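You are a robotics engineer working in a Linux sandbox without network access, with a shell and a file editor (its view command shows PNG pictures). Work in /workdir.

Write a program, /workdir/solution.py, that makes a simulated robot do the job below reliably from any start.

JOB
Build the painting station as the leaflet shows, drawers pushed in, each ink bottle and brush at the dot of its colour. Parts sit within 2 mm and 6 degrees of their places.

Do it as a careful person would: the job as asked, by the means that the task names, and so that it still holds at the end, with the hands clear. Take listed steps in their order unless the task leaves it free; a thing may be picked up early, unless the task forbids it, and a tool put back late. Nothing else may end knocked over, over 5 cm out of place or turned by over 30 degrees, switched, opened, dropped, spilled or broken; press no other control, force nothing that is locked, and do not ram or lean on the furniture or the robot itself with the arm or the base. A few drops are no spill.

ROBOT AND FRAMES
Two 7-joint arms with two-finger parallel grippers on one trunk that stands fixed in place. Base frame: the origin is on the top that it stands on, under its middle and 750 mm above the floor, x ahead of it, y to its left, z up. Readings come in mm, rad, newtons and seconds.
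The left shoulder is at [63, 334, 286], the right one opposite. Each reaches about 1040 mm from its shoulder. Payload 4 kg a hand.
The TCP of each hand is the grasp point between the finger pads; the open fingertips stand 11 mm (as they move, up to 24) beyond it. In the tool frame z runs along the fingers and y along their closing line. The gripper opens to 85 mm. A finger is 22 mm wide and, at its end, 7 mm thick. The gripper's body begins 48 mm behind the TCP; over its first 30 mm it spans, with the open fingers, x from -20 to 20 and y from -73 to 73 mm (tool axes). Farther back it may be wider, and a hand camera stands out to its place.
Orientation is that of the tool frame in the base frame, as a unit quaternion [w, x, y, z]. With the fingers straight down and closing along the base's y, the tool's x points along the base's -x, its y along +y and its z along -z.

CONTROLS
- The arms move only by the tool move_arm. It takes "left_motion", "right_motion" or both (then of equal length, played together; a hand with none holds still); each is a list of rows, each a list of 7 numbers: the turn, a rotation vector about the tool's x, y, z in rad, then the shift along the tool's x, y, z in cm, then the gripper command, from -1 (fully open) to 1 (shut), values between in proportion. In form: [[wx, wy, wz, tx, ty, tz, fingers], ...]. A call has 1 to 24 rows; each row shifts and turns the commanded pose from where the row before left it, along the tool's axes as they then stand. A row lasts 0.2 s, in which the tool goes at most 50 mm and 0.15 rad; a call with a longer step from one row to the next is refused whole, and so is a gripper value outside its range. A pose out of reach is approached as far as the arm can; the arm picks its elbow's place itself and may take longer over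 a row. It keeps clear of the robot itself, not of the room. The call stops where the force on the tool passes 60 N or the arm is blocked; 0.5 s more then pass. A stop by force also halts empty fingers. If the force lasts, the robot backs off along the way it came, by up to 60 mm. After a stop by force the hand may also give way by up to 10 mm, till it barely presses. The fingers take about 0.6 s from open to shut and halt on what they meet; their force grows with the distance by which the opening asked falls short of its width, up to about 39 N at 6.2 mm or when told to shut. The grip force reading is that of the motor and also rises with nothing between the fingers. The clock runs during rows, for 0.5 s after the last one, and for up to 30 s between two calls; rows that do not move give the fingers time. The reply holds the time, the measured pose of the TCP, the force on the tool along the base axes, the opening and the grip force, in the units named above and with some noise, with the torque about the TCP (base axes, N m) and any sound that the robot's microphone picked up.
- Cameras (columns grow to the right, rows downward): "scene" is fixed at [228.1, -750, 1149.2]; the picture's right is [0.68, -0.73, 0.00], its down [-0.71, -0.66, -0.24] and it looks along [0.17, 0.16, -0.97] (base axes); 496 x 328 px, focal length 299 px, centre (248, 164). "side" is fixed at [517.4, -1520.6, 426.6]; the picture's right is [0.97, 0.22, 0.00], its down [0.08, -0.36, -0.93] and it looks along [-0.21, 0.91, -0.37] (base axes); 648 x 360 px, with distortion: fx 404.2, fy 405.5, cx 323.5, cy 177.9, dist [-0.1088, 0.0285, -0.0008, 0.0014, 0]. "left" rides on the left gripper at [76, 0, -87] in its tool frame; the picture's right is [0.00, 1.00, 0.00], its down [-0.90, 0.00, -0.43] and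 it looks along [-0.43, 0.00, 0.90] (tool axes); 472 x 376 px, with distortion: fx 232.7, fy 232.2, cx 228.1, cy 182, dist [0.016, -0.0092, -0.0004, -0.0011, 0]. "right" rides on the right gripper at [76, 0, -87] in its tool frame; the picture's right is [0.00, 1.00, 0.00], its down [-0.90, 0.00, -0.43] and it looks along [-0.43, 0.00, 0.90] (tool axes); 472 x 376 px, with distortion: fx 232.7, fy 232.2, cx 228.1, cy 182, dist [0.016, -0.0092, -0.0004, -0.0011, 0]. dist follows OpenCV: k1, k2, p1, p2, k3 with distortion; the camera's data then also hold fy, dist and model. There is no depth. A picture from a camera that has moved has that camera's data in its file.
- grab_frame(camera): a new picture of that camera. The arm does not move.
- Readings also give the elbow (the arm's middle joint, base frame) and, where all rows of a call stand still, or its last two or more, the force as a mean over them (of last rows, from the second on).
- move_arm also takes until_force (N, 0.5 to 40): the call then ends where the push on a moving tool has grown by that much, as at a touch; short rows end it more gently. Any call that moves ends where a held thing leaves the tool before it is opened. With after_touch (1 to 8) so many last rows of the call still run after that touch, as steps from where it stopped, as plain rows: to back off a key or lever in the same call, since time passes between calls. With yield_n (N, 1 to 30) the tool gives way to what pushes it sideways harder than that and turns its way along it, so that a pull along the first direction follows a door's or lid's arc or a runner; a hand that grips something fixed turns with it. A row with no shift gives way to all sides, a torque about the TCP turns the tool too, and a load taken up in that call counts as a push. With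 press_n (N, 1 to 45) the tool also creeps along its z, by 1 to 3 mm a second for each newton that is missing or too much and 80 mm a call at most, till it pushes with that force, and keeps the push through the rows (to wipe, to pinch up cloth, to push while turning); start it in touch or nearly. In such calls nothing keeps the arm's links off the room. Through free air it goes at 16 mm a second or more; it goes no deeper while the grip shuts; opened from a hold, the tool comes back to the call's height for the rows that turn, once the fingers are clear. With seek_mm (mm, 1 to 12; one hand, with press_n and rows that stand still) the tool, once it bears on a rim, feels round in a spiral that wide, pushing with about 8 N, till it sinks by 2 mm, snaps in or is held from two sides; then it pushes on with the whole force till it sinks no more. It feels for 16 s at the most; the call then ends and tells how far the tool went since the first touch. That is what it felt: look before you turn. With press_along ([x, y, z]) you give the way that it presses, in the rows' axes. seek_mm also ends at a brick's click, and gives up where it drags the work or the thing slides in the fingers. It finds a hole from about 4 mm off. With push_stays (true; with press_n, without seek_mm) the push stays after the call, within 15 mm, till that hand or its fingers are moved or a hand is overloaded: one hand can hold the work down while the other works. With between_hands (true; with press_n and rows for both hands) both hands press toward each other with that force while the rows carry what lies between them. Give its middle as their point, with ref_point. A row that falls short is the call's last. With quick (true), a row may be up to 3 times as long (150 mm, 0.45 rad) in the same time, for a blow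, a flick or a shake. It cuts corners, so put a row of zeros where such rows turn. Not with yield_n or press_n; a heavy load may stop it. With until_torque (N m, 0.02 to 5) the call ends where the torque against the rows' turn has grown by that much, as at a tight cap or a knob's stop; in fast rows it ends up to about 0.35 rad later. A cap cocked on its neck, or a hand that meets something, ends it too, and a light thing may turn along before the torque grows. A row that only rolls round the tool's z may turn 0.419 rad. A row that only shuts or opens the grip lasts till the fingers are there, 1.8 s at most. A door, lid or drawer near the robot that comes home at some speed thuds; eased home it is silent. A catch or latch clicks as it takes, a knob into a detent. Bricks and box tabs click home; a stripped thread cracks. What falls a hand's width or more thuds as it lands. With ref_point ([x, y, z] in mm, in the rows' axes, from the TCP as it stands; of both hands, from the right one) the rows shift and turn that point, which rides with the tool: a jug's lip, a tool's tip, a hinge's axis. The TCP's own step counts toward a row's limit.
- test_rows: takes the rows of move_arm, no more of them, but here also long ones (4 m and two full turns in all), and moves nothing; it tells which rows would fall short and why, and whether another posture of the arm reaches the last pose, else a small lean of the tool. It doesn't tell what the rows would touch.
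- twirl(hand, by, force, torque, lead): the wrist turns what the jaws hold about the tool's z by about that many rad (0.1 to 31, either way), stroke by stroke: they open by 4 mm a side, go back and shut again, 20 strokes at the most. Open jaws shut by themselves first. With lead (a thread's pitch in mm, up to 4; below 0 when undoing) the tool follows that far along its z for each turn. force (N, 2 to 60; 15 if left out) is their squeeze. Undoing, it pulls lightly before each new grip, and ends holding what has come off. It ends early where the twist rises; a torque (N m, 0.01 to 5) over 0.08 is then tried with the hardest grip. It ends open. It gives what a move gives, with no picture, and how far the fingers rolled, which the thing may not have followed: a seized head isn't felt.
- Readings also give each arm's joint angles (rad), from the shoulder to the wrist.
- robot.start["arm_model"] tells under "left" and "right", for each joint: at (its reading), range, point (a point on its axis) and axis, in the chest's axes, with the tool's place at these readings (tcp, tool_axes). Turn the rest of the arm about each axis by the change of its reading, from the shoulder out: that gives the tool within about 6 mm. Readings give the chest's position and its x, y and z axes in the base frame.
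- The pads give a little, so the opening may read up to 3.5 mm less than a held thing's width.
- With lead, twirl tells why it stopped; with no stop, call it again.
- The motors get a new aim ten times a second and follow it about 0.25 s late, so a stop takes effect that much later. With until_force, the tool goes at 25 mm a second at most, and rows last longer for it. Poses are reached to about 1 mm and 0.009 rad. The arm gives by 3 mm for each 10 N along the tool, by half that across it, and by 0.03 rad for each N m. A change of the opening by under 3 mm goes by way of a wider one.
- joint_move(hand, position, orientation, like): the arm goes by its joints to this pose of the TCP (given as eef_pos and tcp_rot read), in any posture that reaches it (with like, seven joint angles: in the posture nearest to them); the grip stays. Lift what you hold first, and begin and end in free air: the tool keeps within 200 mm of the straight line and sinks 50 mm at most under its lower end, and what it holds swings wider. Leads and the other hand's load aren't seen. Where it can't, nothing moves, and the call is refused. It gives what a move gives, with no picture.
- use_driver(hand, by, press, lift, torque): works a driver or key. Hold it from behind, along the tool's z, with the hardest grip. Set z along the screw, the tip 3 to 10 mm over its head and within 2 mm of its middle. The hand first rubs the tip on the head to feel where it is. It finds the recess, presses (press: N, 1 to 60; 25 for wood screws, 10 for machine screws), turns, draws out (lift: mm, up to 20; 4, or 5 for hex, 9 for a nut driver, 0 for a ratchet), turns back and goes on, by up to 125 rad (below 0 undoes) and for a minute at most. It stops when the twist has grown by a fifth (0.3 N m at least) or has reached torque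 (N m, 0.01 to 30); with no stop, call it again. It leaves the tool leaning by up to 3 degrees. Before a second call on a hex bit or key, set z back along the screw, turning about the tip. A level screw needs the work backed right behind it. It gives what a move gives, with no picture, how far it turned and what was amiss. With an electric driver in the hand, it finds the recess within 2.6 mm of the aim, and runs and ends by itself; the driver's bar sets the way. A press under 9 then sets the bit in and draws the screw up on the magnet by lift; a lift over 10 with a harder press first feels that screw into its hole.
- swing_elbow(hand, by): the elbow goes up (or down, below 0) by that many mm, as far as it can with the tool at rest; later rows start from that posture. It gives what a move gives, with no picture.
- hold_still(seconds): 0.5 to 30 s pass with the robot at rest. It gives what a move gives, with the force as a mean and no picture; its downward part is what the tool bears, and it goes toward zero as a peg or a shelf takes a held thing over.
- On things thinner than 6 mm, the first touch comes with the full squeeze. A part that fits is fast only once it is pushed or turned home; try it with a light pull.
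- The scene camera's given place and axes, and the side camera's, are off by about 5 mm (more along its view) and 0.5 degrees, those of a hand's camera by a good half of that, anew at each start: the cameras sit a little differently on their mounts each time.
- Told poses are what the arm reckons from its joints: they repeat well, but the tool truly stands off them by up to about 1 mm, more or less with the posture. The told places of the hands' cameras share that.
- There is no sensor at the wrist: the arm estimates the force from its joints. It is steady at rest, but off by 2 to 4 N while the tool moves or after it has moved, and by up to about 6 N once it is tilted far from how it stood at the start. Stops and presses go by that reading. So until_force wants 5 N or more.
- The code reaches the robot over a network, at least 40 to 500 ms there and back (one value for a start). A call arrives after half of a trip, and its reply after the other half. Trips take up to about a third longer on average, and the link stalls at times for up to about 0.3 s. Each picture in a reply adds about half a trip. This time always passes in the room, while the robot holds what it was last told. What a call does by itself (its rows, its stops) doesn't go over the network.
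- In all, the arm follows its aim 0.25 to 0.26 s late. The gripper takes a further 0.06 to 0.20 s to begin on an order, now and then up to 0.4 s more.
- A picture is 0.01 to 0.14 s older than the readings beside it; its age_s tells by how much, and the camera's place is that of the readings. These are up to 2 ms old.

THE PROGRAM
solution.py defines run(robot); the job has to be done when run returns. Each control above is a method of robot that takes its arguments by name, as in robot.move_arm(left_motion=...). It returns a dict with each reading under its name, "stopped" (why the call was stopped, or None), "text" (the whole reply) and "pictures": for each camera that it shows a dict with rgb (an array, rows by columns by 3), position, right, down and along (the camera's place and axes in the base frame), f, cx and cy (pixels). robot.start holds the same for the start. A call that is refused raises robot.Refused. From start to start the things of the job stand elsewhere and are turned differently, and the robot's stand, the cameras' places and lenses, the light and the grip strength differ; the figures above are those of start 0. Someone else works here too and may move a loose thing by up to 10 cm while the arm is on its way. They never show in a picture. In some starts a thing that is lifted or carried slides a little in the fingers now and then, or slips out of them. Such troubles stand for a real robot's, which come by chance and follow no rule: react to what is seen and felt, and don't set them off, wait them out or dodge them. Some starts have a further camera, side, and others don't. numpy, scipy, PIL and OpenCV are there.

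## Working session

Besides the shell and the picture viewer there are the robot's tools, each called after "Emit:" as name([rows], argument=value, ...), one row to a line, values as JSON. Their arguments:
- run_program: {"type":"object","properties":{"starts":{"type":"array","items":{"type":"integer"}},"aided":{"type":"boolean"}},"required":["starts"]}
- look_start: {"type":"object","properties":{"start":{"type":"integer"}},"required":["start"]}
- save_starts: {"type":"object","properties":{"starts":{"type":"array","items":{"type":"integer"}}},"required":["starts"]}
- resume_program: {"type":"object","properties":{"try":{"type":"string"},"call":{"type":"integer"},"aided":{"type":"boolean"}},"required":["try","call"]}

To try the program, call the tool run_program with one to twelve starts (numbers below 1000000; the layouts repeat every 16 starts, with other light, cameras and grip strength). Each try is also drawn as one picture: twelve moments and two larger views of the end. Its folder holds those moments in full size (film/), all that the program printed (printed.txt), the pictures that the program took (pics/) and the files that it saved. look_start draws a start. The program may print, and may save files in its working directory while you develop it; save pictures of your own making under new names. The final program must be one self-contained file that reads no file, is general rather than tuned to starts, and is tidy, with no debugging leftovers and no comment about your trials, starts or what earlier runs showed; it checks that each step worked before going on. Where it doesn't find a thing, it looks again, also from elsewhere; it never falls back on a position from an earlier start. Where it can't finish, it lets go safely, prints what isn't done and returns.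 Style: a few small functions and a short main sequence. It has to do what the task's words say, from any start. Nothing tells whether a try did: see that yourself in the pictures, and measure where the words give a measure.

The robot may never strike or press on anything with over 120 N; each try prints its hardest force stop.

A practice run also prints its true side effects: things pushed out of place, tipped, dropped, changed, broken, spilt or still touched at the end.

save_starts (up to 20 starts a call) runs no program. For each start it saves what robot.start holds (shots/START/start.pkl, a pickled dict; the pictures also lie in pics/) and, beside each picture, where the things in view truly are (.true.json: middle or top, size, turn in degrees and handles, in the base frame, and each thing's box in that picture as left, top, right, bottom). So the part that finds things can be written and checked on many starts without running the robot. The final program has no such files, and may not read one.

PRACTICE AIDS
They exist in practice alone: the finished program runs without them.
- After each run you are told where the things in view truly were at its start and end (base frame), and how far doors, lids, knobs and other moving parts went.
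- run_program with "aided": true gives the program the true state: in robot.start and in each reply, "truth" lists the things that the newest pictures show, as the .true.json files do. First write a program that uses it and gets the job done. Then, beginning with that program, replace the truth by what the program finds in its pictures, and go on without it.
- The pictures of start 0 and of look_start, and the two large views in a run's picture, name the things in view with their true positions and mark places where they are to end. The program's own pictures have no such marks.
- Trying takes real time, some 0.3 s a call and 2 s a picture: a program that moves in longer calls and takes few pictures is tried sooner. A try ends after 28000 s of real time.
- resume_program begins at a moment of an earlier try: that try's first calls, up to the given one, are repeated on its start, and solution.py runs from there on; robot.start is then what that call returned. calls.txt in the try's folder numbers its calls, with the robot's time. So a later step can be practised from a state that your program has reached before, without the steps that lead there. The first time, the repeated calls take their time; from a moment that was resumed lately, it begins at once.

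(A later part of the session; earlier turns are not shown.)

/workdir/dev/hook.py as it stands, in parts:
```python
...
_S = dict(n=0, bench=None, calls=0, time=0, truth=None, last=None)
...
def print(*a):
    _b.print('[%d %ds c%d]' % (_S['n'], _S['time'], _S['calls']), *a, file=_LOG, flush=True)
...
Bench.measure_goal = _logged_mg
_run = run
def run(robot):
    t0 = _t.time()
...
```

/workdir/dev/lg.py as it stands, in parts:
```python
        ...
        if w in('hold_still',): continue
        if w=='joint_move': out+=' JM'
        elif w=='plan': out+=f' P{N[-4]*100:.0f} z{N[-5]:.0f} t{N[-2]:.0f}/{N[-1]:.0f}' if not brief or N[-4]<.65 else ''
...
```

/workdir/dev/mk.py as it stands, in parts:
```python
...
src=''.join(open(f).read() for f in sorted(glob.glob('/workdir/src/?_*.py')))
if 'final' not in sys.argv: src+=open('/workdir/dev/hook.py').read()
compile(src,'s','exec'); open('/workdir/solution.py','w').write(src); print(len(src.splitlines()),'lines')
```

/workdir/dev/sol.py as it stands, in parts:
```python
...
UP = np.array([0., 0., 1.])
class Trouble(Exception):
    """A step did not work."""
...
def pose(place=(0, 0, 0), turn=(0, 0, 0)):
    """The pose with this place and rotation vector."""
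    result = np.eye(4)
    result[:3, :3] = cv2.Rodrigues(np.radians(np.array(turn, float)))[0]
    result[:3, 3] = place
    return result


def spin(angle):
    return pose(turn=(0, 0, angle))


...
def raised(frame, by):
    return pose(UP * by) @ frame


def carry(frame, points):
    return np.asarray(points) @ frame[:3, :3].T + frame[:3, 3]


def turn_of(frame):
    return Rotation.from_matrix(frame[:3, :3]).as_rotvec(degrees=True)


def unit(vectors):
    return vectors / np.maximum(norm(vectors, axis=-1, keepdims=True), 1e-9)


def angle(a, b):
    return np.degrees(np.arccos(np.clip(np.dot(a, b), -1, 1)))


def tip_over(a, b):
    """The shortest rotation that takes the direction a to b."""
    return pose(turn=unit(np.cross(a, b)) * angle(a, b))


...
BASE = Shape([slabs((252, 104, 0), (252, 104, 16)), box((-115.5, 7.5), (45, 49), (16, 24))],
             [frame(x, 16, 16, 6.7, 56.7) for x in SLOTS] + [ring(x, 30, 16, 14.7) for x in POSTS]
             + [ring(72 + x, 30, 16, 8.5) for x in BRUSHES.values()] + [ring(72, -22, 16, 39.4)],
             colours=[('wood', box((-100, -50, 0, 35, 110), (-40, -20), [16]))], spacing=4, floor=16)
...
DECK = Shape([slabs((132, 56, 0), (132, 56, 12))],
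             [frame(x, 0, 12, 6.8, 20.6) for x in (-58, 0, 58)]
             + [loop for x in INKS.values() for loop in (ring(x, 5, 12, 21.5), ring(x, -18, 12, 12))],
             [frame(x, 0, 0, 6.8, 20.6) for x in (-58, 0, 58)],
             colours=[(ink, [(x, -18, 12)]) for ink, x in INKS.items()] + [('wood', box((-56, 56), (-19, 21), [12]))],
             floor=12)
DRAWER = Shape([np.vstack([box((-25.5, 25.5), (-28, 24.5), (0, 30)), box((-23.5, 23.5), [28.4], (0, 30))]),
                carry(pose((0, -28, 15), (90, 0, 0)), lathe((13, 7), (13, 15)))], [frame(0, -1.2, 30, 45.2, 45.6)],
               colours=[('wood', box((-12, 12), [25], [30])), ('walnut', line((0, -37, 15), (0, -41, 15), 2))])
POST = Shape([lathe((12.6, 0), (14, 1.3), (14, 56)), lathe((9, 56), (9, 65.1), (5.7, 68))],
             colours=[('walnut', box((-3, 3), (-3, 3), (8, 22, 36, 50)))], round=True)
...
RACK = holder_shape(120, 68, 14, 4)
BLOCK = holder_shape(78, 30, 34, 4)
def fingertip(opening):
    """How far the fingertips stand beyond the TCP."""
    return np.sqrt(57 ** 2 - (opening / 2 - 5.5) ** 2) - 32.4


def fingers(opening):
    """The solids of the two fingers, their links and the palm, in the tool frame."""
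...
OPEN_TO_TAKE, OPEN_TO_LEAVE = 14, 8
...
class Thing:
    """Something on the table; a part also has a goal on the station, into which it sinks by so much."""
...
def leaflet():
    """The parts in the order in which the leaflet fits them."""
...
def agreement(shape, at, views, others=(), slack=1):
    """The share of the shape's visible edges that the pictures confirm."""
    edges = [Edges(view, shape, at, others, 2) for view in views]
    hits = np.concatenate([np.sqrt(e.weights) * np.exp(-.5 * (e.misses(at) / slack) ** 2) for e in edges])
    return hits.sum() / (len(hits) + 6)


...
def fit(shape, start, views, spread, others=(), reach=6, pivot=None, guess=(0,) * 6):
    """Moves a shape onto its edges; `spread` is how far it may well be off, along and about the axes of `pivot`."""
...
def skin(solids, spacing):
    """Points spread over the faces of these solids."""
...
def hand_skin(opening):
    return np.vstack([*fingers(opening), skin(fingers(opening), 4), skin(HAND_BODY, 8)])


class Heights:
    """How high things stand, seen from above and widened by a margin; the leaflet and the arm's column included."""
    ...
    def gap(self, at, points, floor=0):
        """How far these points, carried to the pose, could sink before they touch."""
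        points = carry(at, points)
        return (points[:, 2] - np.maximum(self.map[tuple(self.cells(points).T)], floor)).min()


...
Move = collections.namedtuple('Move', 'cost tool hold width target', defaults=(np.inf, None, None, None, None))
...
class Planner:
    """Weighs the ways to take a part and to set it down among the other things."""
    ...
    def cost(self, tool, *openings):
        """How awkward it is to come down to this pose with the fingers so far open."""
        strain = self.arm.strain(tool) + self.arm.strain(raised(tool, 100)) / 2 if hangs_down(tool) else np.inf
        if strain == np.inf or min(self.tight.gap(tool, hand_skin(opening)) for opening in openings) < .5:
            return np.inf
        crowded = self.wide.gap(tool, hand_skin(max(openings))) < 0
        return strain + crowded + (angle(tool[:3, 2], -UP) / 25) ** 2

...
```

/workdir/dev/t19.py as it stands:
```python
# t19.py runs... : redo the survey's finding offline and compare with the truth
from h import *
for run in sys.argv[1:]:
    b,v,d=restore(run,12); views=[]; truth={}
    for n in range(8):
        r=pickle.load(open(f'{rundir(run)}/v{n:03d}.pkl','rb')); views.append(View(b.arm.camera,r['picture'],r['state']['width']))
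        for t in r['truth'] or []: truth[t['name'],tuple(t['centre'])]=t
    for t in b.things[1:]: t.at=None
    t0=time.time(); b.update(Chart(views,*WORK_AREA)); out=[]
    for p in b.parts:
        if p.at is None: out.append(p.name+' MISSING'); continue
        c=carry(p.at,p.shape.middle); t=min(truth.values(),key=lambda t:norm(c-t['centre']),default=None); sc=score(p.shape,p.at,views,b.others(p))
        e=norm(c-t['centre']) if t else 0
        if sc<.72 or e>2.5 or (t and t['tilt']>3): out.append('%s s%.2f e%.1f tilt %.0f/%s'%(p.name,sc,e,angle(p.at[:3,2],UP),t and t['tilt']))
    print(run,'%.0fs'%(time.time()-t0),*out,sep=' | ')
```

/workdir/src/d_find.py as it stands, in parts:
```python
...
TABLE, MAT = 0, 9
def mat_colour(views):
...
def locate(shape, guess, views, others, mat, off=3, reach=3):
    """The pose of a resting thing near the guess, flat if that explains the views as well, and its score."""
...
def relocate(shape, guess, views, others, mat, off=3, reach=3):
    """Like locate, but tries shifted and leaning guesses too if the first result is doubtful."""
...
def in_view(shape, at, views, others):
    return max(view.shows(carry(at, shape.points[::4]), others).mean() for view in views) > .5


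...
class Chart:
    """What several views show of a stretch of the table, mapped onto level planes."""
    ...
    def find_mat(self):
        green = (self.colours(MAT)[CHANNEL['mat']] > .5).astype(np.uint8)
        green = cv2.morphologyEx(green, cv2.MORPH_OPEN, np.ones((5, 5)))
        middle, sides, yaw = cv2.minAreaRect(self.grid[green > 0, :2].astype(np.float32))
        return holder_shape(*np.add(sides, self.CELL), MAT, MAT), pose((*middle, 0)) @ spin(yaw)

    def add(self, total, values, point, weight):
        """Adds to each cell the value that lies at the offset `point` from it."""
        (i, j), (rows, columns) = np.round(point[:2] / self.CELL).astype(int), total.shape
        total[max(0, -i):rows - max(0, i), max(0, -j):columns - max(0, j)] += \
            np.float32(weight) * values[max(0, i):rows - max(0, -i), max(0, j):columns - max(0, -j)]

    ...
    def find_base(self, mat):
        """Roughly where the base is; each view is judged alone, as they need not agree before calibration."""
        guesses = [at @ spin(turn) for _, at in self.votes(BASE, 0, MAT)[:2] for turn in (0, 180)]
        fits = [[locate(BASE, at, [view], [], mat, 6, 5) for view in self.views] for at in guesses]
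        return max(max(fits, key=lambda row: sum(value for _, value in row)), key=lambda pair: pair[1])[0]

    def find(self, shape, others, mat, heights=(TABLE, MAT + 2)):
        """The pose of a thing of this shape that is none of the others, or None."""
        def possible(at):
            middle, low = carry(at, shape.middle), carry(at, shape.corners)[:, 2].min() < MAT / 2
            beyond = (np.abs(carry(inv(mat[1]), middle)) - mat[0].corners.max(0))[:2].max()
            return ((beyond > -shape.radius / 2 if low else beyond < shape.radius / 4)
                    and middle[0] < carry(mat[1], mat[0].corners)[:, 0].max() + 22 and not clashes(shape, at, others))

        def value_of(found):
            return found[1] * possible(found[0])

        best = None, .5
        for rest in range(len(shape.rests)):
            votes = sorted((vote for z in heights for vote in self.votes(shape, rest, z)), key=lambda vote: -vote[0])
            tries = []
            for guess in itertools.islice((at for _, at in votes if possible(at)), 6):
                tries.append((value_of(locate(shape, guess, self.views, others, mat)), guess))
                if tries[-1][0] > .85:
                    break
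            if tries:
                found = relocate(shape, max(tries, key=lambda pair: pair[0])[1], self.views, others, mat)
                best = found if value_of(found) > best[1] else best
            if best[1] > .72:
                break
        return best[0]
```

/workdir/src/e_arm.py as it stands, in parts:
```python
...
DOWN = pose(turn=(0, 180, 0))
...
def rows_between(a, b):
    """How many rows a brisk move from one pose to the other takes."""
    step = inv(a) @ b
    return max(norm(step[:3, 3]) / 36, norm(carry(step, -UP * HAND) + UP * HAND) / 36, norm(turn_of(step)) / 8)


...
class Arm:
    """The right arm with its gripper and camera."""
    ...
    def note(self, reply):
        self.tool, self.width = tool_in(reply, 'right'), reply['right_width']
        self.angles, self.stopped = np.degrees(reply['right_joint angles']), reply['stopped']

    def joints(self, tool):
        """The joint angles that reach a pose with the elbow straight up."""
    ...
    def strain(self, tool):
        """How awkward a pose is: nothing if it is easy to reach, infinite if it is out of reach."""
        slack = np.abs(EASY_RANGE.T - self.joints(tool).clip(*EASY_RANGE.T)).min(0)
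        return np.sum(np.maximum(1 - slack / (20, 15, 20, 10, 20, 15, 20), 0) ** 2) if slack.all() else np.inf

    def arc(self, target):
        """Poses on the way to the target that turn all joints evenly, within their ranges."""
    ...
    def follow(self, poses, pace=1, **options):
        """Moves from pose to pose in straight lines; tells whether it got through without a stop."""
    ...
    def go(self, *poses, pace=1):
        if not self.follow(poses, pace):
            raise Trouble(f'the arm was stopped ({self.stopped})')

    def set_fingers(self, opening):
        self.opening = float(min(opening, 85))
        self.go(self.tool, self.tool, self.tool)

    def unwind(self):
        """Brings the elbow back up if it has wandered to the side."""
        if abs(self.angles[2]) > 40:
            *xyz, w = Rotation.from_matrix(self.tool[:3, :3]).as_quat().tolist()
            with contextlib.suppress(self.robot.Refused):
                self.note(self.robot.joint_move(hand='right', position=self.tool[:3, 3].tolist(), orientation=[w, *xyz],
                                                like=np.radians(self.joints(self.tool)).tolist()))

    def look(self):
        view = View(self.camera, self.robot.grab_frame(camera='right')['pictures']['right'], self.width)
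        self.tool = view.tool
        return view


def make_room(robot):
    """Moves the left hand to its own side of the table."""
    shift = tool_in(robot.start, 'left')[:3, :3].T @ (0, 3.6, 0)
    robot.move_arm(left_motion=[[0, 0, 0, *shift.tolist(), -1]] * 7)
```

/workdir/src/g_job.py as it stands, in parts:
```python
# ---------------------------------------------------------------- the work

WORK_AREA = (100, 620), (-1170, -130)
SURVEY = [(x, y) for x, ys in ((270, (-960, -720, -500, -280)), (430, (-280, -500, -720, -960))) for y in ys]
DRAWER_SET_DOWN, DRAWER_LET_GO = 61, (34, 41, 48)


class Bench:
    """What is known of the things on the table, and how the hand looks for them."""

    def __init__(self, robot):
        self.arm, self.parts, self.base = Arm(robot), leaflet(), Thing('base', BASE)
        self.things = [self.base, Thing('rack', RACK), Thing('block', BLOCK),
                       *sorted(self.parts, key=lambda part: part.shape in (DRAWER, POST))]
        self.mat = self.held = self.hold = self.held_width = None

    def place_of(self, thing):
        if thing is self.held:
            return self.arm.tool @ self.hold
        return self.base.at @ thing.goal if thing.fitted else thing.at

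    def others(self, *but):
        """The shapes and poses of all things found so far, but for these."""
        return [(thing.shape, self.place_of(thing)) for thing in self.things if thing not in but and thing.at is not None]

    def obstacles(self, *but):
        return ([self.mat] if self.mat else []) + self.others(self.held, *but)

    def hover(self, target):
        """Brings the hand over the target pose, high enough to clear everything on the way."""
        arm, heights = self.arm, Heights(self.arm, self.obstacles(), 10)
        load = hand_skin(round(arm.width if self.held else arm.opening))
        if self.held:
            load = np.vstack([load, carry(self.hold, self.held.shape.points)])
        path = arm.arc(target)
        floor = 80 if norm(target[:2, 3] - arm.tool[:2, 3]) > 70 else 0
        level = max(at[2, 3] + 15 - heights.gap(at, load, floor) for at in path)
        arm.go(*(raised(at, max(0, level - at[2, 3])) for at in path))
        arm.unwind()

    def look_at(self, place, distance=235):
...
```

```bash
cd /workdir && python - <<'E'
p='src/e_arm.py'; s=open(p).read()
s=s.replace('''    def set_fingers(''','''    def feel_in(self):
        """Feels round on a rim until the held part sinks into its hole."""
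        self.note(self.robot.move_arm(right_motion=[[0, 0, 0, 0, 0, 0, 1 - self.opening / 42.5]] * 2, press_n=9, seek_mm=3,
                                      press_along=(-self.tool[2, :3]).tolist()))

    def set_fingers(''')
open(p,'w').write(s)

p='src/d_find.py'; s=open(p).read()
s=s.replace("def find(self, shape, others, mat, heights=(TABLE, MAT + 2)):","def find(self, shape, others, mat, heights):")
open(p,'w').write(s)

open('src/g_job.py','w').write('''# ---------------------------------------------------------------- the work

WORK_AREA = (100, 620), (-1170, -130)
SURVEY = [(x, y) for x, ys in ((270, (-960, -720, -500, -280)), (430, (-280, -500, -720, -960))) for y in ys]
ON_TABLE, ON_STATION = (TABLE, MAT + 2), (MAT + 16, MAT + 59)
DRAWER_SET_DOWN, DRAWER_LET_GO = 61, (34, 41, 48)


class Bench:
    """What is known of the things on the table, and how the hand looks for them."""

    def __init__(self, robot):
        self.arm, self.parts, self.base = Arm(robot), leaflet(), Thing('base', BASE)
        self.things = [self.base, Thing('rack', RACK), Thing('block', BLOCK),
                       *sorted(self.parts, key=lambda part: part.shape in (DRAWER, POST))]
        self.mat = self.held = self.hold = self.held_width = None

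    def place_of(self, thing):
        if thing is self.held:
            return self.arm.tool @ self.hold
        return self.base.at @ thing.goal if thing.fitted else thing.at

    def others(self, *but):
        """The shapes and poses of all things found so far, but for these."""
        return [(thing.shape, self.place_of(thing)) for thing in self.things if thing not in but and thing.at is not None]

    def loose(self):
        return [thing for thing in self.things[1:] if not thing.fitted and thing is not self.held]

    def obstacles(self, *but):
        return ([self.mat] if self.mat else []) + self.others(self.held, *but)

    def hover(self, target):
        """Brings the hand over the target pose, high enough to clear everything on the way."""
        arm, heights = self.arm, Heights(self.arm, self.obstacles(), 10)
        load = hand_skin(round(arm.width if self.held else arm.opening))
        if self.held:
            load = np.vstack([load, carry(self.hold, self.held.shape.points)])
        path = arm.arc(target)
        floor = 80 if norm(target[:2, 3] - arm.tool[:2, 3]) > 70 else 0
        level = max(at[2, 3] + 15 - heights.gap(at, load, floor) for at in path)
        arm.go(*(raised(at, max(0, level - at[2, 3])) for at in path))
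        arm.unwind()

    def look_at(self, place, distance=235):
        """A view from above, the hand leaning as much as its reach demands."""
        x, y = np.subtract(place[:2], self.arm.shoulder[:2])
        leans = (pose((*place[:2], MAT), unit(np.array([y, -x, 0])) * lean) for lean in range(-20, 45, 5))
        self.hover(min((at @ spin(180) @ DOWN @ pose(-UP * distance) for at in leans),
                       key=lambda tool: self.arm.strain(tool) + angle(tool[:3, 2], -UP) / 25))
        return self.arm.look()

    def charts(self, near):
        """Charts from fresh views: first of the stretch around a place, then of the whole table."""
        x, y = np.clip(near[:2], (270, -1000), (450, -280))
        self.arm.opening = self.arm.opening if self.held else 85
        yield Chart([self.look_at((x, y + side)) for side in (-70, 70)], WORK_AREA[0], (y - 240, y + 240))
        yield Chart([self.look_at(place) for place in SURVEY], *WORK_AREA)

    def update(self, chart, heights=ON_TABLE):
        """Checks the loose things that the chart's views show, and looks for those that are not where they were."""
        for thing in self.loose():
            if thing.at is not None and in_view(thing.shape, thing.at, chart.views, self.others(thing)):
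                at, value = locate(thing.shape, thing.at, chart.views, self.others(thing), self.mat)
                thing.at = at if value > .55 else None
        for thing in self.loose():
            if thing.at is None:
                thing.at = chart.find(thing.shape, self.others(thing), self.mat, heights)

    def survey(self):
        """Finds the base, measures the camera's mount over it, and finds everything else."""
        arm = self.arm
        arm.go(raised(arm.tool, max(0, 350 - arm.tool[2, 3])))
        for _ in range(3):
            views = [self.look_at(place) for place in SURVEY]
            arm.camera.mat = mat_colour(views)
            chart = Chart(views, *WORK_AREA)
            self.base.at = chart.find_base(chart.find_mat())
            if self.calibrate():
                chart = Chart(views, *WORK_AREA)
                self.mat = chart.find_mat()
                return self.update(chart)
        raise Trouble('the base was not found')

    def calibrate(self):
        x, y = self.base.at[:2, 3] - self.arm.shoulder[:2]
        views = []
        for roll in (135, 45, -45, -135):
            self.hover(pose((*self.base.at[:2, 3], 140)) @ spin(np.degrees(np.arctan2(y, x)) + 180 + roll) @ DOWN)
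            views.append(self.arm.look())
        flat = tip_over(self.base.at[:3, 2], UP) @ self.base.at
        flat[:3, 3] = *self.base.at[:2, 3], MAT
        self.base.at = calibrate(self.arm.camera, views, flat)
        return min(agreement(BASE, self.base.at, [view]) for view in views) > .7

    def search(self, thing, near):
        for chart, heights in ((chart, z) for chart in self.charts(near) for z in (ON_TABLE, ON_STATION)):
            self.update(chart, heights)
            if thing.at is not None:
                return
        raise Trouble(f'the {thing.name} was not found')

    def search_base(self):
        """Finds the base again, with what has been built on it."""
        before = self.base.at
        for chart in self.charts(before[:3, 3]):
            for self.base.at in (before, chart.find_base(self.mat)):
                self.base.at, value = locate(BASE, self.base.at, chart.views, self.others(self.base), self.mat, 6, 5)
                if value > .6:
                    return
        self.base.at = before

    def measure_hold(self, view, spread):
        """Measures how the part lies in the fingers; gives how well the view bears that out."""
        if abs(self.arm.width - self.held_width) > 3.5:
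            raise Trouble('it is not in the fingers')
        value, self.hold = self.fit_hold(view, spread, 6)
        return value

    def fit_hold(self, view, spread, reach, down=0, swing=0):
        """A part slides down between the pads or pivots there."""
        shape, others, tool = self.held.shape, self.others(self.held), view.tool
        across = spin(np.degrees(np.arctan2(-tool[0, 1], tool[1, 1])))
        pivot = pose(carry(tool, UP * (fingertip(self.held_width) - 8))) @ across
        at = fit(shape, tool @ self.hold, [view], spread, others, reach, pivot, (0, 0, -down, 0, swing, 0))
        return agreement(shape, at, [view], others), inv(tool) @ at

    def track_hold(self, view):
        """Measures the hold of a part that hangs free, however far it has slid."""
        value = self.measure_hold(view, SLIDING)
        if value < .62:
            tries = [self.fit_hold(view, SLIPPED, 8, down, swing) for down in (-6, 0, 6, 12) for swing in range(-24, 25, 8)]
            self.hold = max([(value + .12, self.hold), *tries], key=lambda pair: pair[0])[1]

    def measure_goal(self, part, view):
        """The part's goal, measured against the base or, for a bottle, the deck."""
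        at = fit(BASE, self.base.at, [view], (2, 2, .3, .15, .15, 1), self.others(self.base), 5)
        if agreement(BASE, at, [view], self.others(self.base)) < .45:
            self.search_base()
            raise Trouble('the base was not where it had been')
        self.base.at = at
        if 'bottle' not in part.name:
            return at @ part.goal
        deck = next(thing for thing in self.parts if thing.shape is DECK)
        at = fit(DECK, self.place_of(deck), [view], (1, 1, .3, .15, .15, .7), self.others(deck), 4)
        return at @ inv(deck.goal) @ part.goal

    def sits(self, part, view):
        """Whether the view shows the part at its goal; notes where it is seen."""
        goal, others = self.measure_goal(part, view), self.others(part)
        part.at = fit(part.shape, goal, [view], (1, 1, .3, .7, .7, 1), others, 3)
        off = carry(inv(goal) @ part.at, part.shape.middle) - part.shape.middle
        return norm(off) < 2.5 and agreement(part.shape, part.at, [view], others) > .4


class Builder(Bench):
    """Takes parts and fits them."""

    def plan(self, part, detour=False):
        goal, planner = self.base.at @ part.goal, Planner(self.arm, part, self.obstacles(part))
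        goals = [[goal]]
        if part.shape is DRAWER:
            goals = [[goal @ pose((0, -out, 0)) for out in (end, DRAWER_SET_DOWN)] for end in DRAWER_LET_GO]
        grasps = [Move(0, self.arm.tool, self.hold, self.held_width)] if self.held else planner.grasps(part.at)
        return planner.move(grasps, goals, detour)

    def sight(self, part):
        """Looks closely at a part from where it is to be taken; gives the move for it."""
        for _ in range(4):
            if part.at is None:
                self.search(part, self.arm.tool[:3, 3])
            move = self.plan(part)
            self.arm.opening = min(move.width + OPEN_TO_TAKE + 15, 85)
            self.hover(move.tool @ pose(-UP * 70))
            at, value = relocate(part.shape, part.at, [self.arm.look()], self.others(part), self.mat, 4, 6)
            if value > .55:
                part.at = at
                return self.plan(part)
            self.search(part, part.at[:3, 3])
        raise Trouble('it does not show clearly')

    def take(self, part):
        """Grips a part and lifts it clear."""
        arm, move = self.arm, self.sight(part)
        arm.opening = min(move.width + OPEN_TO_TAKE, 85)
        self.hover(raised(move.tool, 40))
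        if not arm.follow([move.tool], .14, until_force=10):
            raise Trouble('the fingers met something beside it')
        arm.set_fingers(0)
        view = arm.look()
        self.held, self.hold, self.held_width = part, inv(arm.tool) @ move.tool @ move.hold, move.width
        self.measure_hold(view, RESTING)
        arm.go(raised(arm.tool, 45), pace=.4)

    def tool_for(self, at):
        return at @ inv(self.hold)

    def let_go(self):
        self.held.at, self.held = self.place_of(self.held), None
        self.arm.set_fingers(self.arm.width + OPEN_TO_LEAVE)
        self.arm.go(raised(self.arm.tool, 50), pace=.5)

    def lower_to(self, at):
        """Brings the held part to a pose and measures its hold there; gives the view."""
        before = self.hold
        self.arm.go(self.tool_for(at), pace=.7)
        view = self.arm.look()
        self.track_hold(view)
        if rows_between(before, self.hold) > .6:
            raise Trouble('it has shifted in the fingers')
        return view

    def set_down(self, at):
        self.hover(self.tool_for(raised(at, 20)))
        self.lower_to(raised(at, 20))
        self.arm.follow([self.tool_for(raised(at, z)) for z in (8, -3)], .1, until_force=6)
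        self.let_go()

    def line_up(self, part, offset, heights):
        """Lowers the held part in stages toward its goal, so offset, measuring both at each; gives that target."""
        target = self.base.at @ part.goal @ offset
        self.hover(self.tool_for(raised(target, heights[0])))
        for height in heights:
            target = self.measure_goal(part, self.lower_to(raised(target, height))) @ offset
        return target

    def is_home(self, target):
        off = inv(target) @ self.place_of(self.held)
        return off[2, 3] < 2.5 and angle(off[:3, 2], UP) < 6

    def insert(self, part, turn):
        """Puts the held part into its holes and presses it home."""
        arm, target = self.arm, self.line_up(part, turn, [part.sink + 35, part.sink + 7])
        entry = self.tool_for(raised(target, part.sink + 2))
        arm.follow([entry, entry, self.tool_for(raised(target, -3))], .14, until_force=8)
        if not self.is_home(target):
            arm.feel_in()
        self.measure_hold(arm.look(), SLIDING)
        if not self.is_home(target):
            raise Trouble('it did not go in')
        self.let_go()

    def slide_in(self, drawer, out):
        """Sets the drawer down before its bay and slides it in as far as the fingers allow."""
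        arm = self.arm
        start = self.line_up(drawer, pose((0, -DRAWER_SET_DOWN, 0)), [55, 8])
        end = start @ pose((0, DRAWER_SET_DOWN - out, 0))
        if not arm.follow([self.tool_for(raised(at, .5)) for at in (start, start, end)], .14, until_force=10):
            arm.go(self.tool_for(raised(start, 1)), pace=.2)
            raise Trouble('it did not go in')
        self.let_go()

    def in_bay(self, drawer):
        if drawer is self.held or drawer.at is None:
            return False
        off = inv(self.base.at @ drawer.goal) @ drawer.at
        return norm(off[[0, 2], 3]) < 4 and -52 < off[1, 3] < 4 and norm(turn_of(off)) < 10

    def push_home(self, drawer):
        """Pushes the drawer's knob with the side of the shut fingers."""
        arm, planner = self.arm, Planner(self.arm, drawer, self.obstacles(drawer))
        knob, pads = self.base.at @ drawer.goal @ pose((0, -43, 15)), skin(fingers(0)[0:3:2], 1.5)
        pushes = []
        for turn, side, lean in itertools.product((90, -90), range(-30, 31, 10), (-10, 0, 10)):
            hand = spin(turn) @ DOWN @ pose(turn=(side, lean, 0)) @ pose(UP * (7 - fingertip(0)))
            points = carry(hand, pads)
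            front = points[np.hypot(points[:, 0], points[:, 2]) < 6, 1].max()
            pushes.append([knob @ pose((0, y - front, 0)) @ hand for y in (-max(DRAWER_LET_GO) - 6, .7)])
        costs = [sum(planner.cost(tool, 0) for tool in push) + abs(arm.joints(push[0]) - arm.angles)[6] / 300 for push in pushes]
        if min(costs) == np.inf:
            raise Trouble('its knob is out of reach')
        start, end = pushes[np.argmin(costs)]
        arm.opening = 0
        self.hover(raised(start, 40))
        arm.follow([start, start, end], .14, until_force=10)
        back = pose(-8 * knob[:3, 1]) @ arm.tool
        arm.opening = 20
        arm.go(back, raised(back, 50), pace=.5)

    def advance(self, part, detour):
        """Makes the part's next move: onto the station, or to the mat for another grip."""
        if part.shape is DRAWER and self.in_bay(part):
            self.push_home(part)
        else:
            if not self.held:
                self.take(part)
            target = self.plan(part, detour).target
            offset = inv(self.base.at @ part.goal) @ target
            if abs(offset[0, 3]) + abs(offset[2, 3]) > .01:
                return self.set_down(target)
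            if part.shape is DRAWER:
                return self.slide_in(part, -offset[1, 3])
            self.insert(part, offset)
        part.fitted = self.sits(part, self.arm.look())
        if not part.fitted:
            self.search(part, part.at[:3, 3])
            part.fitted = self.sits(part, self.look_at((self.base.at @ part.goal)[:3, 3]))

    def recover(self):
        """Gets the hand into free air after a step has failed."""
        arm = self.arm
        if self.held and abs(arm.width - self.held_width) > 3.5:
            self.held.at = self.held = None
        if not self.held:
            arm.opening = min(max(arm.opening, arm.width + OPEN_TO_LEAVE), 85)
        arm.follow([arm.tool, arm.tool, raised(arm.tool, 30)], .3)

    def fit_part(self, part):
        failures = 0
        for _ in range(14):
            try:
                self.advance(part, detour=failures >= 3)
                failures = 0
            except Trouble as trouble:
                print(f'{part.name}: {trouble}')
                failures += 1
                self.recover()
            if part.fitted:
                return
        raise Trouble(f'the {part.name} could not be fitted')


def run(robot):
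    make_room(robot)
    builder = Builder(robot)
    builder.survey()
    for part in builder.parts:
        builder.fit_part(part)
    builder.look_at(builder.base.at[:3, 3])
''')
s=open('src/g_job.py').read()
s=s.replace('''DRAWER_SET_DOWN, DRAWER_LET_GO = 61, (34, 41, 48)
''','''DRAWER_SET_DOWN, DRAWER_LET_GO = 61, (34, 41, 48)
# How far a gripped part may well be off: across the pads, between them and upward, then about these axes.
RESTING, SLIDING, SLIPPED = (1.5, 1.5, .1, .3, .2, 2), (.2, .3, 2, .3, 2, .2), (3, .3, 10, .3, 15, .3)
''')
open('src/g_job.py','w').write(s)

p='dev/hook.py'; s=open(p).read()
s=s.replace("_run = run\n",'''def _wrap(cls, name, before=None, after=None):
    f = getattr(cls, name)
    def g(self, *a, **k):
        if before: before(self, *a, **k)
        r = f(self, *a, **k)
        if after: r2 = after(self, r, *a, **k); r = r if r2 is None else r2
        return r
    setattr(cls, name, g)
_wrap(Builder, 'fit_part', lambda s, p: print(p.name))
_wrap(Builder, 'is_home', after=lambda s, r, t: print('   seat', (inv(t) @ s.place_of(s.held))[:3, 3].round(2), turn_of(inv(t) @ s.place_of(s.held)).round(1), bool(s.arm.stopped)))
_wrap(Arm, 'feel_in', after=lambda s, r: print('   feel:', s.stopped, '|', [l for l in _S['last']['text'].split('\\n') if not l.startswith(('left_', 'right_', 'time', 'chest'))]))
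def _sits(s, r, p, v):
    off = inv(s.base.at @ p.goal) @ p.at
    print('   sits', (carry(off, p.shape.middle) - p.shape.middle).round(2), turn_of(off).round(1), round(agreement(p.shape, p.at, [v], s.others(p)), 2), r)
_wrap(Bench, 'sits', after=_sits)
_wrap(Bench, 'search', lambda s, t, near: print('   search:', t.name), lambda s, r, t, near: print('   found:', t.at[:3, 3].round(), t.at[:3, 2].round(2)))
_wrap(Bench, 'search_base', lambda s: print('   search: base'))
_wrap(Builder, 'set_down', lambda s, at: print('   relay'))
_rng, _biased = np.random.default_rng(1), set()
def _bias(s, r, p, offset, heights):
    if BIAS and p.shape is not DRAWER and id(p) not in _biased:
        _biased.add(id(p)); return r @ spin(_rng.uniform(0, 360)) @ pose((BIAS, 0, 0)) @ pose(turn=(0, 0, 0)) if p.shape.round else pose((*(BIAS * unit(_rng.normal(size=2))), 0)) @ r
_wrap(Builder, 'line_up', after=lambda s, r, p, o, h: _bias(s, r, p, o, h) if not p.shape.round else (lambda t: None if t is None else pose(t[:3, 3] - r[:3, 3]) @ r)(_bias(s, r, p, o, h)))
BIAS = 0
_run = run
''')
open(p,'w').write(s)
s=open('dev/mk.py').read()
s=s.replace("compile(","for a in sys.argv[1:]:\n    if '=' in a: src+=a+'\\n'\ncompile(")
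open('dev/mk.py','w').write(s)
s=open('dev/lg.py').read()
s=s.replace("elif w=='joint_move'","elif w=='xx'").replace("if w=='joint_move': out+=' JM'","if w=='joint_move': out+='' if brief else ' JM'\n        elif w=='relay': out+=' R'\n        elif w=='feel:': out+=' F' if brief else ' F<'+r[6:260]+'>'")
open('dev/lg.py','w').write(s)
E
python dev/mk.py BIAS=2.2
```

```text
1300 lines
```

Emit:
run_program(starts=[1,9,0,5], aided=true)

```text
start 1: the program ran to its end; ended at 679 s after 343 calls; force stops 0; side effects: none; picture: runs/016_start1/film.png
truly, at the start (base frame, mm): station base middle [275.0, -600.0, 21.0], turned 90.0 degrees; station upright middle [195.0, -880.0, 40.0], turned 90.0 degrees; station upright middle [195.0, -835.0, 40.0], turned 90.0 degrees; station upright middle [195.0, -790.0, 40.0], turned 90.0 degrees; bottle deck middle [409.0, -627.0, 15.0], turned -121.0 degrees; little drawer middle [301.0, -990.0, 15.0], turned 85.0 degrees; little drawer middle [305.0, -789.0, 24.0], turned -74.0 degrees; rail post middle [270.0, -410.0, 43.0], turned 90.0 degrees; rail post middle [270.0, -350.0, 43.0], turned 90.0 degrees; brush rail middle [381.0, -415.0, 14.0], turned 18.0 degrees; water pot middle [207.0, -256.0, 29.0], turned -12.0 degrees; yellow ink bottle middle [423.0, -808.0, 45.0], turned 175.0 degrees; orange ink bottle middle [399.0, -305.0, 45.0], turned -9.0 degrees; purple ink bottle middle [379.0, -912.0, 45.0], turned -50.0 degrees; teal ink bottle middle [451.0, -875.0, 45.0], turned -131.0 degrees; red mop brush middle [185.0, -321.0, 94.0], turned 90.0 degrees
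truly, at the end (base frame, mm): station base middle [275.0, -600.0, 21.0], turned 90.0 degrees; station upright middle [259.0, -712.0, 40.0], turned 90.0 degrees; station upright middle [259.0, -654.0, 40.0], turned 90.0 degrees; station upright middle [259.0, -596.0, 40.0], turned 90.0 degrees; bottle deck middle [260.0, -654.0, 62.0], turned 90.0 degrees; little drawer middle [266.0, -683.0, 40.0], turned 90.0 degrees; little drawer middle [266.0, -625.0, 40.0], turned 90.0 degrees; rail post middle [245.0, -486.0, 47.0], turned 65.0 degrees; rail post middle [245.0, -570.0, 47.0], turned -170.0 degrees; brush rail middle [245.0, -529.0, 74.0], turned 90.0 degrees; water pot middle [297.0, -528.0, 39.0], turned -19.0 degrees; yellow ink bottle middle [255.0, -695.0, 96.0], turned 2.0 degrees; orange ink bottle middle [255.0, -671.0, 96.0], turned 174.0 degrees; purple ink bottle middle [255.0, -637.0, 96.0], turned -59.0 degrees; teal ink bottle middle [255.0, -613.0, 96.0], turned -108.0 degrees; red mop brush middle [245.0, -545.0, 99.0], turned 59.0 degrees

start 9: the program ran to its end; ended at 667 s after 363 calls; force stops 0; side effects: none; picture: runs/016_start9/film.png
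truly, at the start (base frame, mm): station base middle [299.0, -539.0, 21.0], turned -89.0 degrees; station upright middle [197.0, -860.0, 40.0], turned 90.0 degrees; station upright middle [197.0, -815.0, 40.0], turned 90.0 degrees; station upright middle [197.0, -770.0, 40.0], turned 90.0 degrees; bottle deck middle [432.0, -590.0, 15.0], turned 90.0 degrees; little drawer middle [322.0, -952.0, 22.0], turned 142.0 degrees; little drawer middle [299.0, -813.0, 24.0], turned 119.0 degrees; rail post middle [272.0, -390.0, 43.0], turned 90.0 degrees; rail post middle [272.0, -330.0, 43.0], turned 90.0 degrees; brush rail middle [425.0, -362.0, 14.0], turned -76.0 degrees; water pot middle [438.0, -207.0, 25.0], turned -6.0 degrees; yellow ink bottle middle [470.0, -717.0, 45.0], turned 78.0 degrees; orange ink bottle middle [337.0, -318.0, 45.0], turned 9.0 degrees; purple ink bottle middle [391.0, -939.0, 45.0], turned -14.0 degrees; teal ink bottle middle [443.0, -786.0, 45.0], turned 129.0 degrees; red mop brush middle [187.0, -301.0, 94.0], turned 90.0 degrees
truly, at the end (base frame, mm): station base middle [303.0, -535.0, 21.0], turned -88.0 degrees; station upright middle [319.0, -539.0, 40.0], turned 91.0 degrees; station upright middle [317.0, -481.0, 40.0], turned 91.0 degrees; station upright middle [316.0, -423.0, 40.0], turned 92.0 degrees; bottle deck middle [317.0, -481.0, 62.0], turned -89.0 degrees; little drawer middle [311.0, -510.0, 40.0], turned -88.0 degrees; little drawer middle [310.0, -452.0, 40.0], turned -88.0 degrees; rail post middle [336.0, -648.0, 47.0], turned -24.0 degrees; rail post middle [334.0, -564.0, 47.0], turned 16.0 degrees; brush rail middle [336.0, -606.0, 74.0], turned -89.0 degrees; water pot middle [282.0, -607.0,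 39.0], turned -81.0 degrees; yellow ink bottle middle [320.0, -440.0, 96.0], turned -75.0 degrees; orange ink bottle middle [321.0, -464.0, 96.0], turned -155.0 degrees; purple ink bottle middle [322.0, -498.0, 96.0], turned -30.0 degrees; teal ink bottle middle [323.0, -521.0, 96.0], turned 153.0 degrees; red mop brush middle [337.0, -590.0, 99.0], turned -74.0 degrees

start 0: the program ran to its end; ended at 771 s after 369 calls; force stops 0; side effects: none; picture: runs/016_start0/film.png
truly, at the start (base frame, mm): station base middle [246.0, -572.0, 21.0], turned 106.0 degrees; station upright middle [195.0, -880.0, 40.0], turned 90.0 degrees; station upright middle [195.0, -835.0, 40.0], turned 90.0 degrees; station upright middle [195.0, -790.0, 40.0], turned 90.0 degrees; bottle deck middle [426.0, -574.0, 15.0], turned -16.0 degrees; little drawer middle [237.0, -1042.0, 15.0], turned -69.0 degrees; little drawer middle [290.0, -789.0, 24.0], turned 89.0 degrees; rail post middle [270.0, -410.0, 43.0], turned 90.0 degrees; rail post middle [270.0, -350.0, 43.0], turned 90.0 degrees; brush rail middle [391.0, -416.0, 14.0], turned 70.0 degrees; water pot middle [340.0, -277.0, 29.0], turned 159.0 degrees; yellow ink bottle middle [462.0, -779.0, 45.0], turned 147.0 degrees; orange ink bottle middle [400.0, -319.0, 45.0], turned -35.0 degrees; purple ink bottle middle [465.0, -998.0, 10.0], turned 175.0 degrees; teal ink bottle middle [495.0, -821.0, 36.0], turned 137.0 degrees; red mop brush middle [185.0, -321.0, 94.0], turned 90.0 degrees
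truly, at the end (base frame, mm): station base middle [246.0, -572.0, 21.0], turned 106.0 degrees; station upright middle [261.0, -684.0, 40.0], turned 106.0 degrees; station upright middle [230.0, -572.0, 40.0], turned 106.0 degrees; station upright middle [246.0, -628.0, 40.0], turned 106.0 degrees; bottle deck middle [246.0, -628.0, 62.0], turned 106.0 degrees; little drawer middle [244.0, -599.0, 40.0], turned 106.0 degrees; little drawer middle [260.0, -655.0, 40.0], turned 106.0 degrees; rail post middle [187.0, -470.0, 47.0], turned 109.0 degrees; rail post middle [209.0, -551.0, 47.0], turned 32.0 degrees; brush rail middle [198.0, -511.0, 74.0], turned 106.0 degrees; water pot middle [248.0, -497.0, 39.0], turned -150.0 degrees; yellow ink bottle middle [253.0, -668.0, 96.0], turned -171.0 degrees; orange ink bottle middle [246.0, -645.0, 96.0], turned 9.0 degrees; purple ink bottle middle [237.0, -612.0, 96.0], turned 73.0 degrees; teal ink bottle middle [231.0, -590.0, 96.0], turned -121.0 degrees; red mop brush middle [203.0, -527.0, 99.0], turned 107.0 degrees

start 5: the program ran to its end; ended at 631 s after 362 calls; force stops 0; side effects: none; picture: runs/016_start5/film.png
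truly, at the start (base frame, mm): station base middle [280.0, -589.0, 21.0], turned 90.0 degrees; station upright middle [202.0, -870.0, 40.0], turned 90.0 degrees; station upright middle [202.0, -825.0, 40.0], turned 90.0 degrees; station upright middle [202.0, -780.0, 40.0], turned 90.0 degrees; bottle deck middle [456.0, -575.0, 15.0], turned 68.0 degrees; little drawer middle [341.0, -979.0, 19.0], turned -71.0 degrees; little drawer middle [297.0, -777.0, 24.0], turned -1.0 degrees; rail post middle [274.0, -400.0, 43.0], turned 90.0 degrees; rail post middle [273.0, -340.0, 43.0], turned 90.0 degrees; brush rail middle [375.0, -491.0, 14.0], turned -90.0 degrees; water pot middle [350.0, -363.0, 29.0], turned 34.0 degrees; yellow ink bottle middle [415.0, -699.0, 45.0], turned -110.0 degrees; orange ink bottle middle [467.0, -313.0, 45.0], turned 87.0 degrees; purple ink bottle middle [424.0, -895.0, 45.0], turned -134.0 degrees; teal ink bottle middle [382.0, -770.0, 45.0], turned 128.0 degrees; red mop brush middle [188.0, -311.0, 94.0], turned 90.0 degrees
truly, at the end (base frame, mm): station base middle [280.0, -590.0, 21.0], turned 90.0 degrees; station upright middle [265.0, -644.0, 40.0], turned 90.0 degrees; station upright middle [265.0, -702.0, 40.0], turned 90.0 degrees; station upright middle [264.0, -586.0, 40.0], turned 90.0 degrees; bottle deck middle [265.0, -645.0, 62.0], turned 90.0 degrees; little drawer middle [271.0, -674.0, 40.0], turned 90.0 degrees; little drawer middle [271.0, -615.0, 40.0], turned 90.0 degrees; rail post middle [249.0, -476.0, 47.0], turned 61.0 degrees; rail post middle [250.0, -560.0, 47.0], turned -173.0 degrees; brush rail middle [249.0, -518.0, 74.0], turned 91.0 degrees; water pot middle [301.0, -518.0, 39.0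], turned 18.0 degrees; yellow ink bottle middle [260.0, -685.0, 96.0], turned -111.0 degrees; orange ink bottle middle [261.0, -662.0, 96.0], turned 107.0 degrees; purple ink bottle middle [260.0, -628.0, 96.0], turned -126.0 degrees; teal ink bottle middle [260.0, -604.0, 96.0], turned 152.0 degrees; red mop brush middle [250.0, -535.0, 99.0], turned 113.0 degrees
```

```bash
cd /workdir && grep -h feel: runs/016_start9/log.txt | cut -c1-330 | head -12; python dev/lg.py 016 brief | cut -c1-2500
```

```text
[16 111s c44]    feel: None | ["right joints allow a turn about the tool's z of: [3.316, -5.585]", 'the right tool went since the first touch: [0.8, -1.1, -3.8]']
[20 132s c58]    feel: None | ["right joints allow a turn about the tool's z of: [3.142, -5.76]", 'the right tool went since the first touch: [5.0, 4.1, -0.7]']
[26 167s c76]    feel: stopped in row 2 (right hand): it sank and bears again, or is held from two sides; the commanded pose is now the measured one | ["right joints allow a turn about the tool's z of: [3.316, -5.411]", 'the right tool went since the first touch: [-2.3, 2.9, -14.2]', 'stopped in row 2 (right hand): it sank and b
[32 191s c94]    feel: stopped in row 2 (right hand): it sank and bears again, or is held from two sides; the commanded pose is now the measured one | ["right joints allow a turn about the tool's z of: [3.491, -5.236]", 'the right tool went since the first touch: [-0.8, -0.4, -10.8]', 'stopped in row 2 (right hand): it sank and 
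[57 362s c185]    feel: stopped in row 2 (right hand): it sank and bears again, or is held from two sides; the commanded pose is now the measured one | ["right joints allow a turn about the tool's z of: [3.491, -5.061]", 'the right tool went since the first touch: [-1.6, 3.9, -12.4]', 'stopped in row 2 (right hand): it sank and 
[69 411s c220]    feel: stopped in row 2 (right hand): it sank and bears again, or is held from two sides; the commanded pose is now the measured one | ["right joints allow a turn about the tool's z of: [3.491, -4.887]", 'the right tool went since the first touch: [0.7, -0.4, -7.4]', 'stopped in row 2 (right hand): it sank and b
[93 532s c294]    feel: stopped in row 2 (right hand): it sank and bears again, or is held from two sides; the commanded pose is now the measured one | ["right joints allow a turn about the tool's z of: [3.142, -5.585]", 'the right tool went since the first touch: [2.0, 3.9, -7.8]', 'stopped in row 2 (right hand): it sank and be
[105 603s c330]    feel: None | ["right joints allow a turn about the tool's z of: [2.618, -5.76]", 'the right tool went since the first touch: [-2.5, -0.2, -2.9]']
[111 648s c348]    feel: None | ["right joints allow a turn about the tool's z of: [3.491, -4.363]", 'the right tool went since the first touch: [-0.4, -2.2, -1.3]']
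== 016_start0 ; 12 upr S(-0.1,0.7,12.1)! <16 110s stopped: stopped in row 2 (right hand): it sank and bears again, or is held from two sides> F; 18 upr S(0.3,0.1,12.0)! <22 141s stopped: stopped in row 2 (right hand): it sank and bears again, or is held from two sides> F S(2.8,0.3,0.8)!; 24 upr S(0.1,0.4,11.8)! <28 172s stopped: stopped in row 2 (right hand): it sank and bears again, or is held from two sides> F S(-0.1,2.2,0.2)!; 30 dec; 36 dra; 41 dra R; 49 pos R S(0.8,0.6,12.2)! <56 390s stopped: stopped in row 2 (right hand): it sank and bears again, or is held from two sides> F S(2.8,0.5,0.6)!; 58 pos S(1.2,0.3,11.6)! <62 420s stopped: stopped in row 2 (right hand): it sank and bears again, or is held from two sides> F; 64 rai; 70 wat S(0.3,0.3,6.0)! <74 482s stopped: stopped in row 2 (right hand): it sank and bears again, or is held from two sides> F; 76 yel; 82 ora g(2.4,-0.8,0.7)89 V(1.7,-0.8,0.7)86; 88 pur R R <94 633s purple bottle: it has shifted in the fingers> g(1.9,-0.8,0.3)86 S(2.2,-0.4,1.2)!; 98 tea V(0,-1.5,0.2)85; 104 red S(2.3,-0.8,2.3)! S(0.3,-1.0,1.9)! V(-0.1,0.1,0)34 <110 719s search: red brush> <112 726s found: [ 203. -526.   17.] [0.   0.03 1.  ]> V(1.9,-1.3,-0)73; 113 blu S(1.1,-0.5,9.0)! <117 762s stopped: stopped in row 2 (right hand): it sank and bears again, or is held from two sides> F S(1.5,-2.7,1.6)! <120 770s end, real 1036 cpu 96>
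== 016_start1 ; 12 upr h(-0.8,-0.1,-0;-0)39; 18 upr h(-0.7,-0.5,-0;0)53 S(0.5,-0.9,10.9)! <22 138s stopped: stopped in row 2 (right hand): it sank and bears again, or is held from two sides> F S(3.6,0.8,-0.7)!; 24 upr S(0.3,-0.1,11.3)! <28 168s stopped: stopped in row 2 (right hand): it sank and bears again, or is held from two sides> F S(0.4,2.4,0.1)!; 30 dec; 36 dra V(-0.9,0.4,0)56; 41 dra V(-0.4,-0.1,0.1)55; 46 pos S(-0.1,-0.7,12.0)! <50 320s stopped: stopped in row 2 (right hand): it sank and bears again, or is held from two sides> F h(0.5,0.1,-0.8;0.8)53 S(2.7,-0.1,1.1)!; 52 pos S(-1.9,-0.4,0.1)!; 58 rai; 64 wat S(0.6,-0.8,5.9)! <68 401s stopped: stopped in row 2 (right hand): it sank and bears again, or is held from two sides> F S(1.1,-1.9,-0.2)!; 70 yel g(0,-0.5,-0.3)64 g(-0.3,0.6,-0.2)64 g(-0.2,-0.1,-0.2)64; 76 ora S(1.1,-0.6,7.6)! <80 475s stopped: stopped in row 2 (right hand): it sank and bears again, or is held from two sides> F; 82 pur V(-0.1,-1.4,0)81; 88 tea S(0.8,-0.5,7.7)! <92 535s stopped: stopped in row 2 (right hand): it sank and bears again, or is held from two sides> F V(-0.5,-2.0,0.1)85; 94 red S(0.9,-0,61.5)! F S(1.6,2.1,5.6) <99 584s red brush: it did not go in> S(1.8,-0.1,-1.2); 103 blu S(0.7,1.0,63.9)! F S(-1.9,0.9,62.9) <108 639s blue brush: it did not go in> S(1.1,-0.4,9.3)! F h(-2.8,-0.1,0.7;-1.7)73 <113 678s end, real 1031 cpu 101>
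== 016_start5 ; 12 upr S(0.4,0.6,11.0)! <16 112s stopped: stopped in row 2 (right hand): it sank and bears again, or is held from two sides> F; 18 upr S(-0.7,-0.2,11.2)! <22 140s stopped: stopped in row 2 (right hand): it sank and bears again, or is held from two sides> F S(3.1,1.1,-0.2)!; 24 upr S(-0.8,0.2,11.3)! <28 169s stopped: stopped in row 2 (right hand): it sank and bears again, or is held from two sides> F S(-0.2,2.2,0)!; 30 dec; 36 dra R; 44 dra h(0.6,-0.2,-1.4;2.9)49 <47 281s drawer: it has shifted in the fingers>; 50 pos S(0.6,1.2,11.3)! <54 333s stopped: stopped in row 2 (right hand): it sank and bears again, or is held from two sides> F S(2.5,0.5,0.5)!; 56 pos S(-0.2,-0.4,11.6)! <60 362s stopped: stopped in row 2 (right hand): it sank and bears again, or is held from two sides> F; 62 rai; 68 wat <70 406s stopped: stopped in row 13 (right hand): the held thing left the tool; the commanded pose > <70 406s text: heard: thud> <70 406s water pot: the arm was stopped (stopped in row 13 (right hand): the held thing left the to> <70 408s search: water pot> <72 413s found: [ 350. -381.   10.] [-0. -0.  1.]> S(-0.3,1.3,5.9)! <76 436s stopped: stopped in row 2 (right hand): it sank and bears again, or is held from two sides> F S(1.7,-2.2,0)!; 78 yel S(-1.0,1.9,-0.4); 84 ora S(0.4,1.7,7.7)! <88 491s stopped: stopped in row 2 (right hand): it sank and bears again, or is held from two sides> F; 90 pur S(0.2,0.4,6.9)! <94 522s stopped: stopped in row 2 (right hand): it sank and bears again, or is held from two sides> F S(3.9,-0.9,-1.0)!; 96 tea V(-0.9,-1.6,0.2)89; 102 red S(-0.3,0.7,2.1)! S(-0.4,0.1,2.0)! V(-1.4,0.5,0.3)82; 108 blu S(-0.3,1.9,62.6)! F S(-1.4,0.8,62.8) <113 613s blue brush: it did not go in> S(1.6,-0.2,1.9)! <118 630s end, real 933 cpu 73>
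== 016_start9 ; 12 upr S(1.0,0.2,11.7)! F h(-1.9,0,0.5;-3.4)52 S(1.2,-0.8,7.7) <17 111s upright: it did not go in> h(0,-0,0.9;-0.2)37 <18 115s upright: it has shifted in the fingers> S(0.9,-0.4,10.2)! F S(4.0,-5.6,0.2) g(-3.1,1.9,0.1)57 V(-0.1,0.9,0)52; 22 upr g(0.4,-0.1,-0.1)51 g(-0,-0.1,0.1)50 S(-0.2,0.6,11.3)! <26 167s stopped: stopped in row 2 (right hand): it sank and bears again, or is held from two sides> F h(-1.6,-0.2,-1.7;-3.0)66 S(3.7,1.7,-1.1)!; 28 upr S(0.1,0.5,10.7)! <32 191s stopped: stopped in row 2 (right hand): it sank and bears again, or is held from two sides> F; 34 dec; 40 dra; 45 dra R V(0.2,0.5,0)48; 53 pos S(-0.2,-0.2,12.1)! <57 362s stopped: stopped in row 2 (right hand): it sank and bears again, or is held from two sides> F S(2.6,0.4,1.4)!; 59 pos; 65 rai S(-0.3,0.6,6.9)! <69 411s stopped: stopped in row 2 (right hand): it sank and bears again, or is held from two sides> F S(2.2,1.0,0.6)!; 71 wat; 77 yel; 83 ora; 89 pur S(-0,0.6,7.2)! <93 532s stopped: stopped in row 2 (right hand): it sank and bears again, or is held from two sides> F S(3.1,-1.6,-0.6)!; 95 tea V(-0.4,-1.3,0.1)84; 101 red S(0.2,0.5,3.7)! F S(-2.8,0.1,-0.1); 107 blu S(-0,1.0,62.4)! F S(-0.4,2.9,62.4) <112 648s blue brush: it did not go in> S(0.9,-0.6,2.4)! S(-0.3,-0.6,2.1)! V(-1.4,0.7,0.3)79 <117 667s end, real 992 cpu 62>
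```

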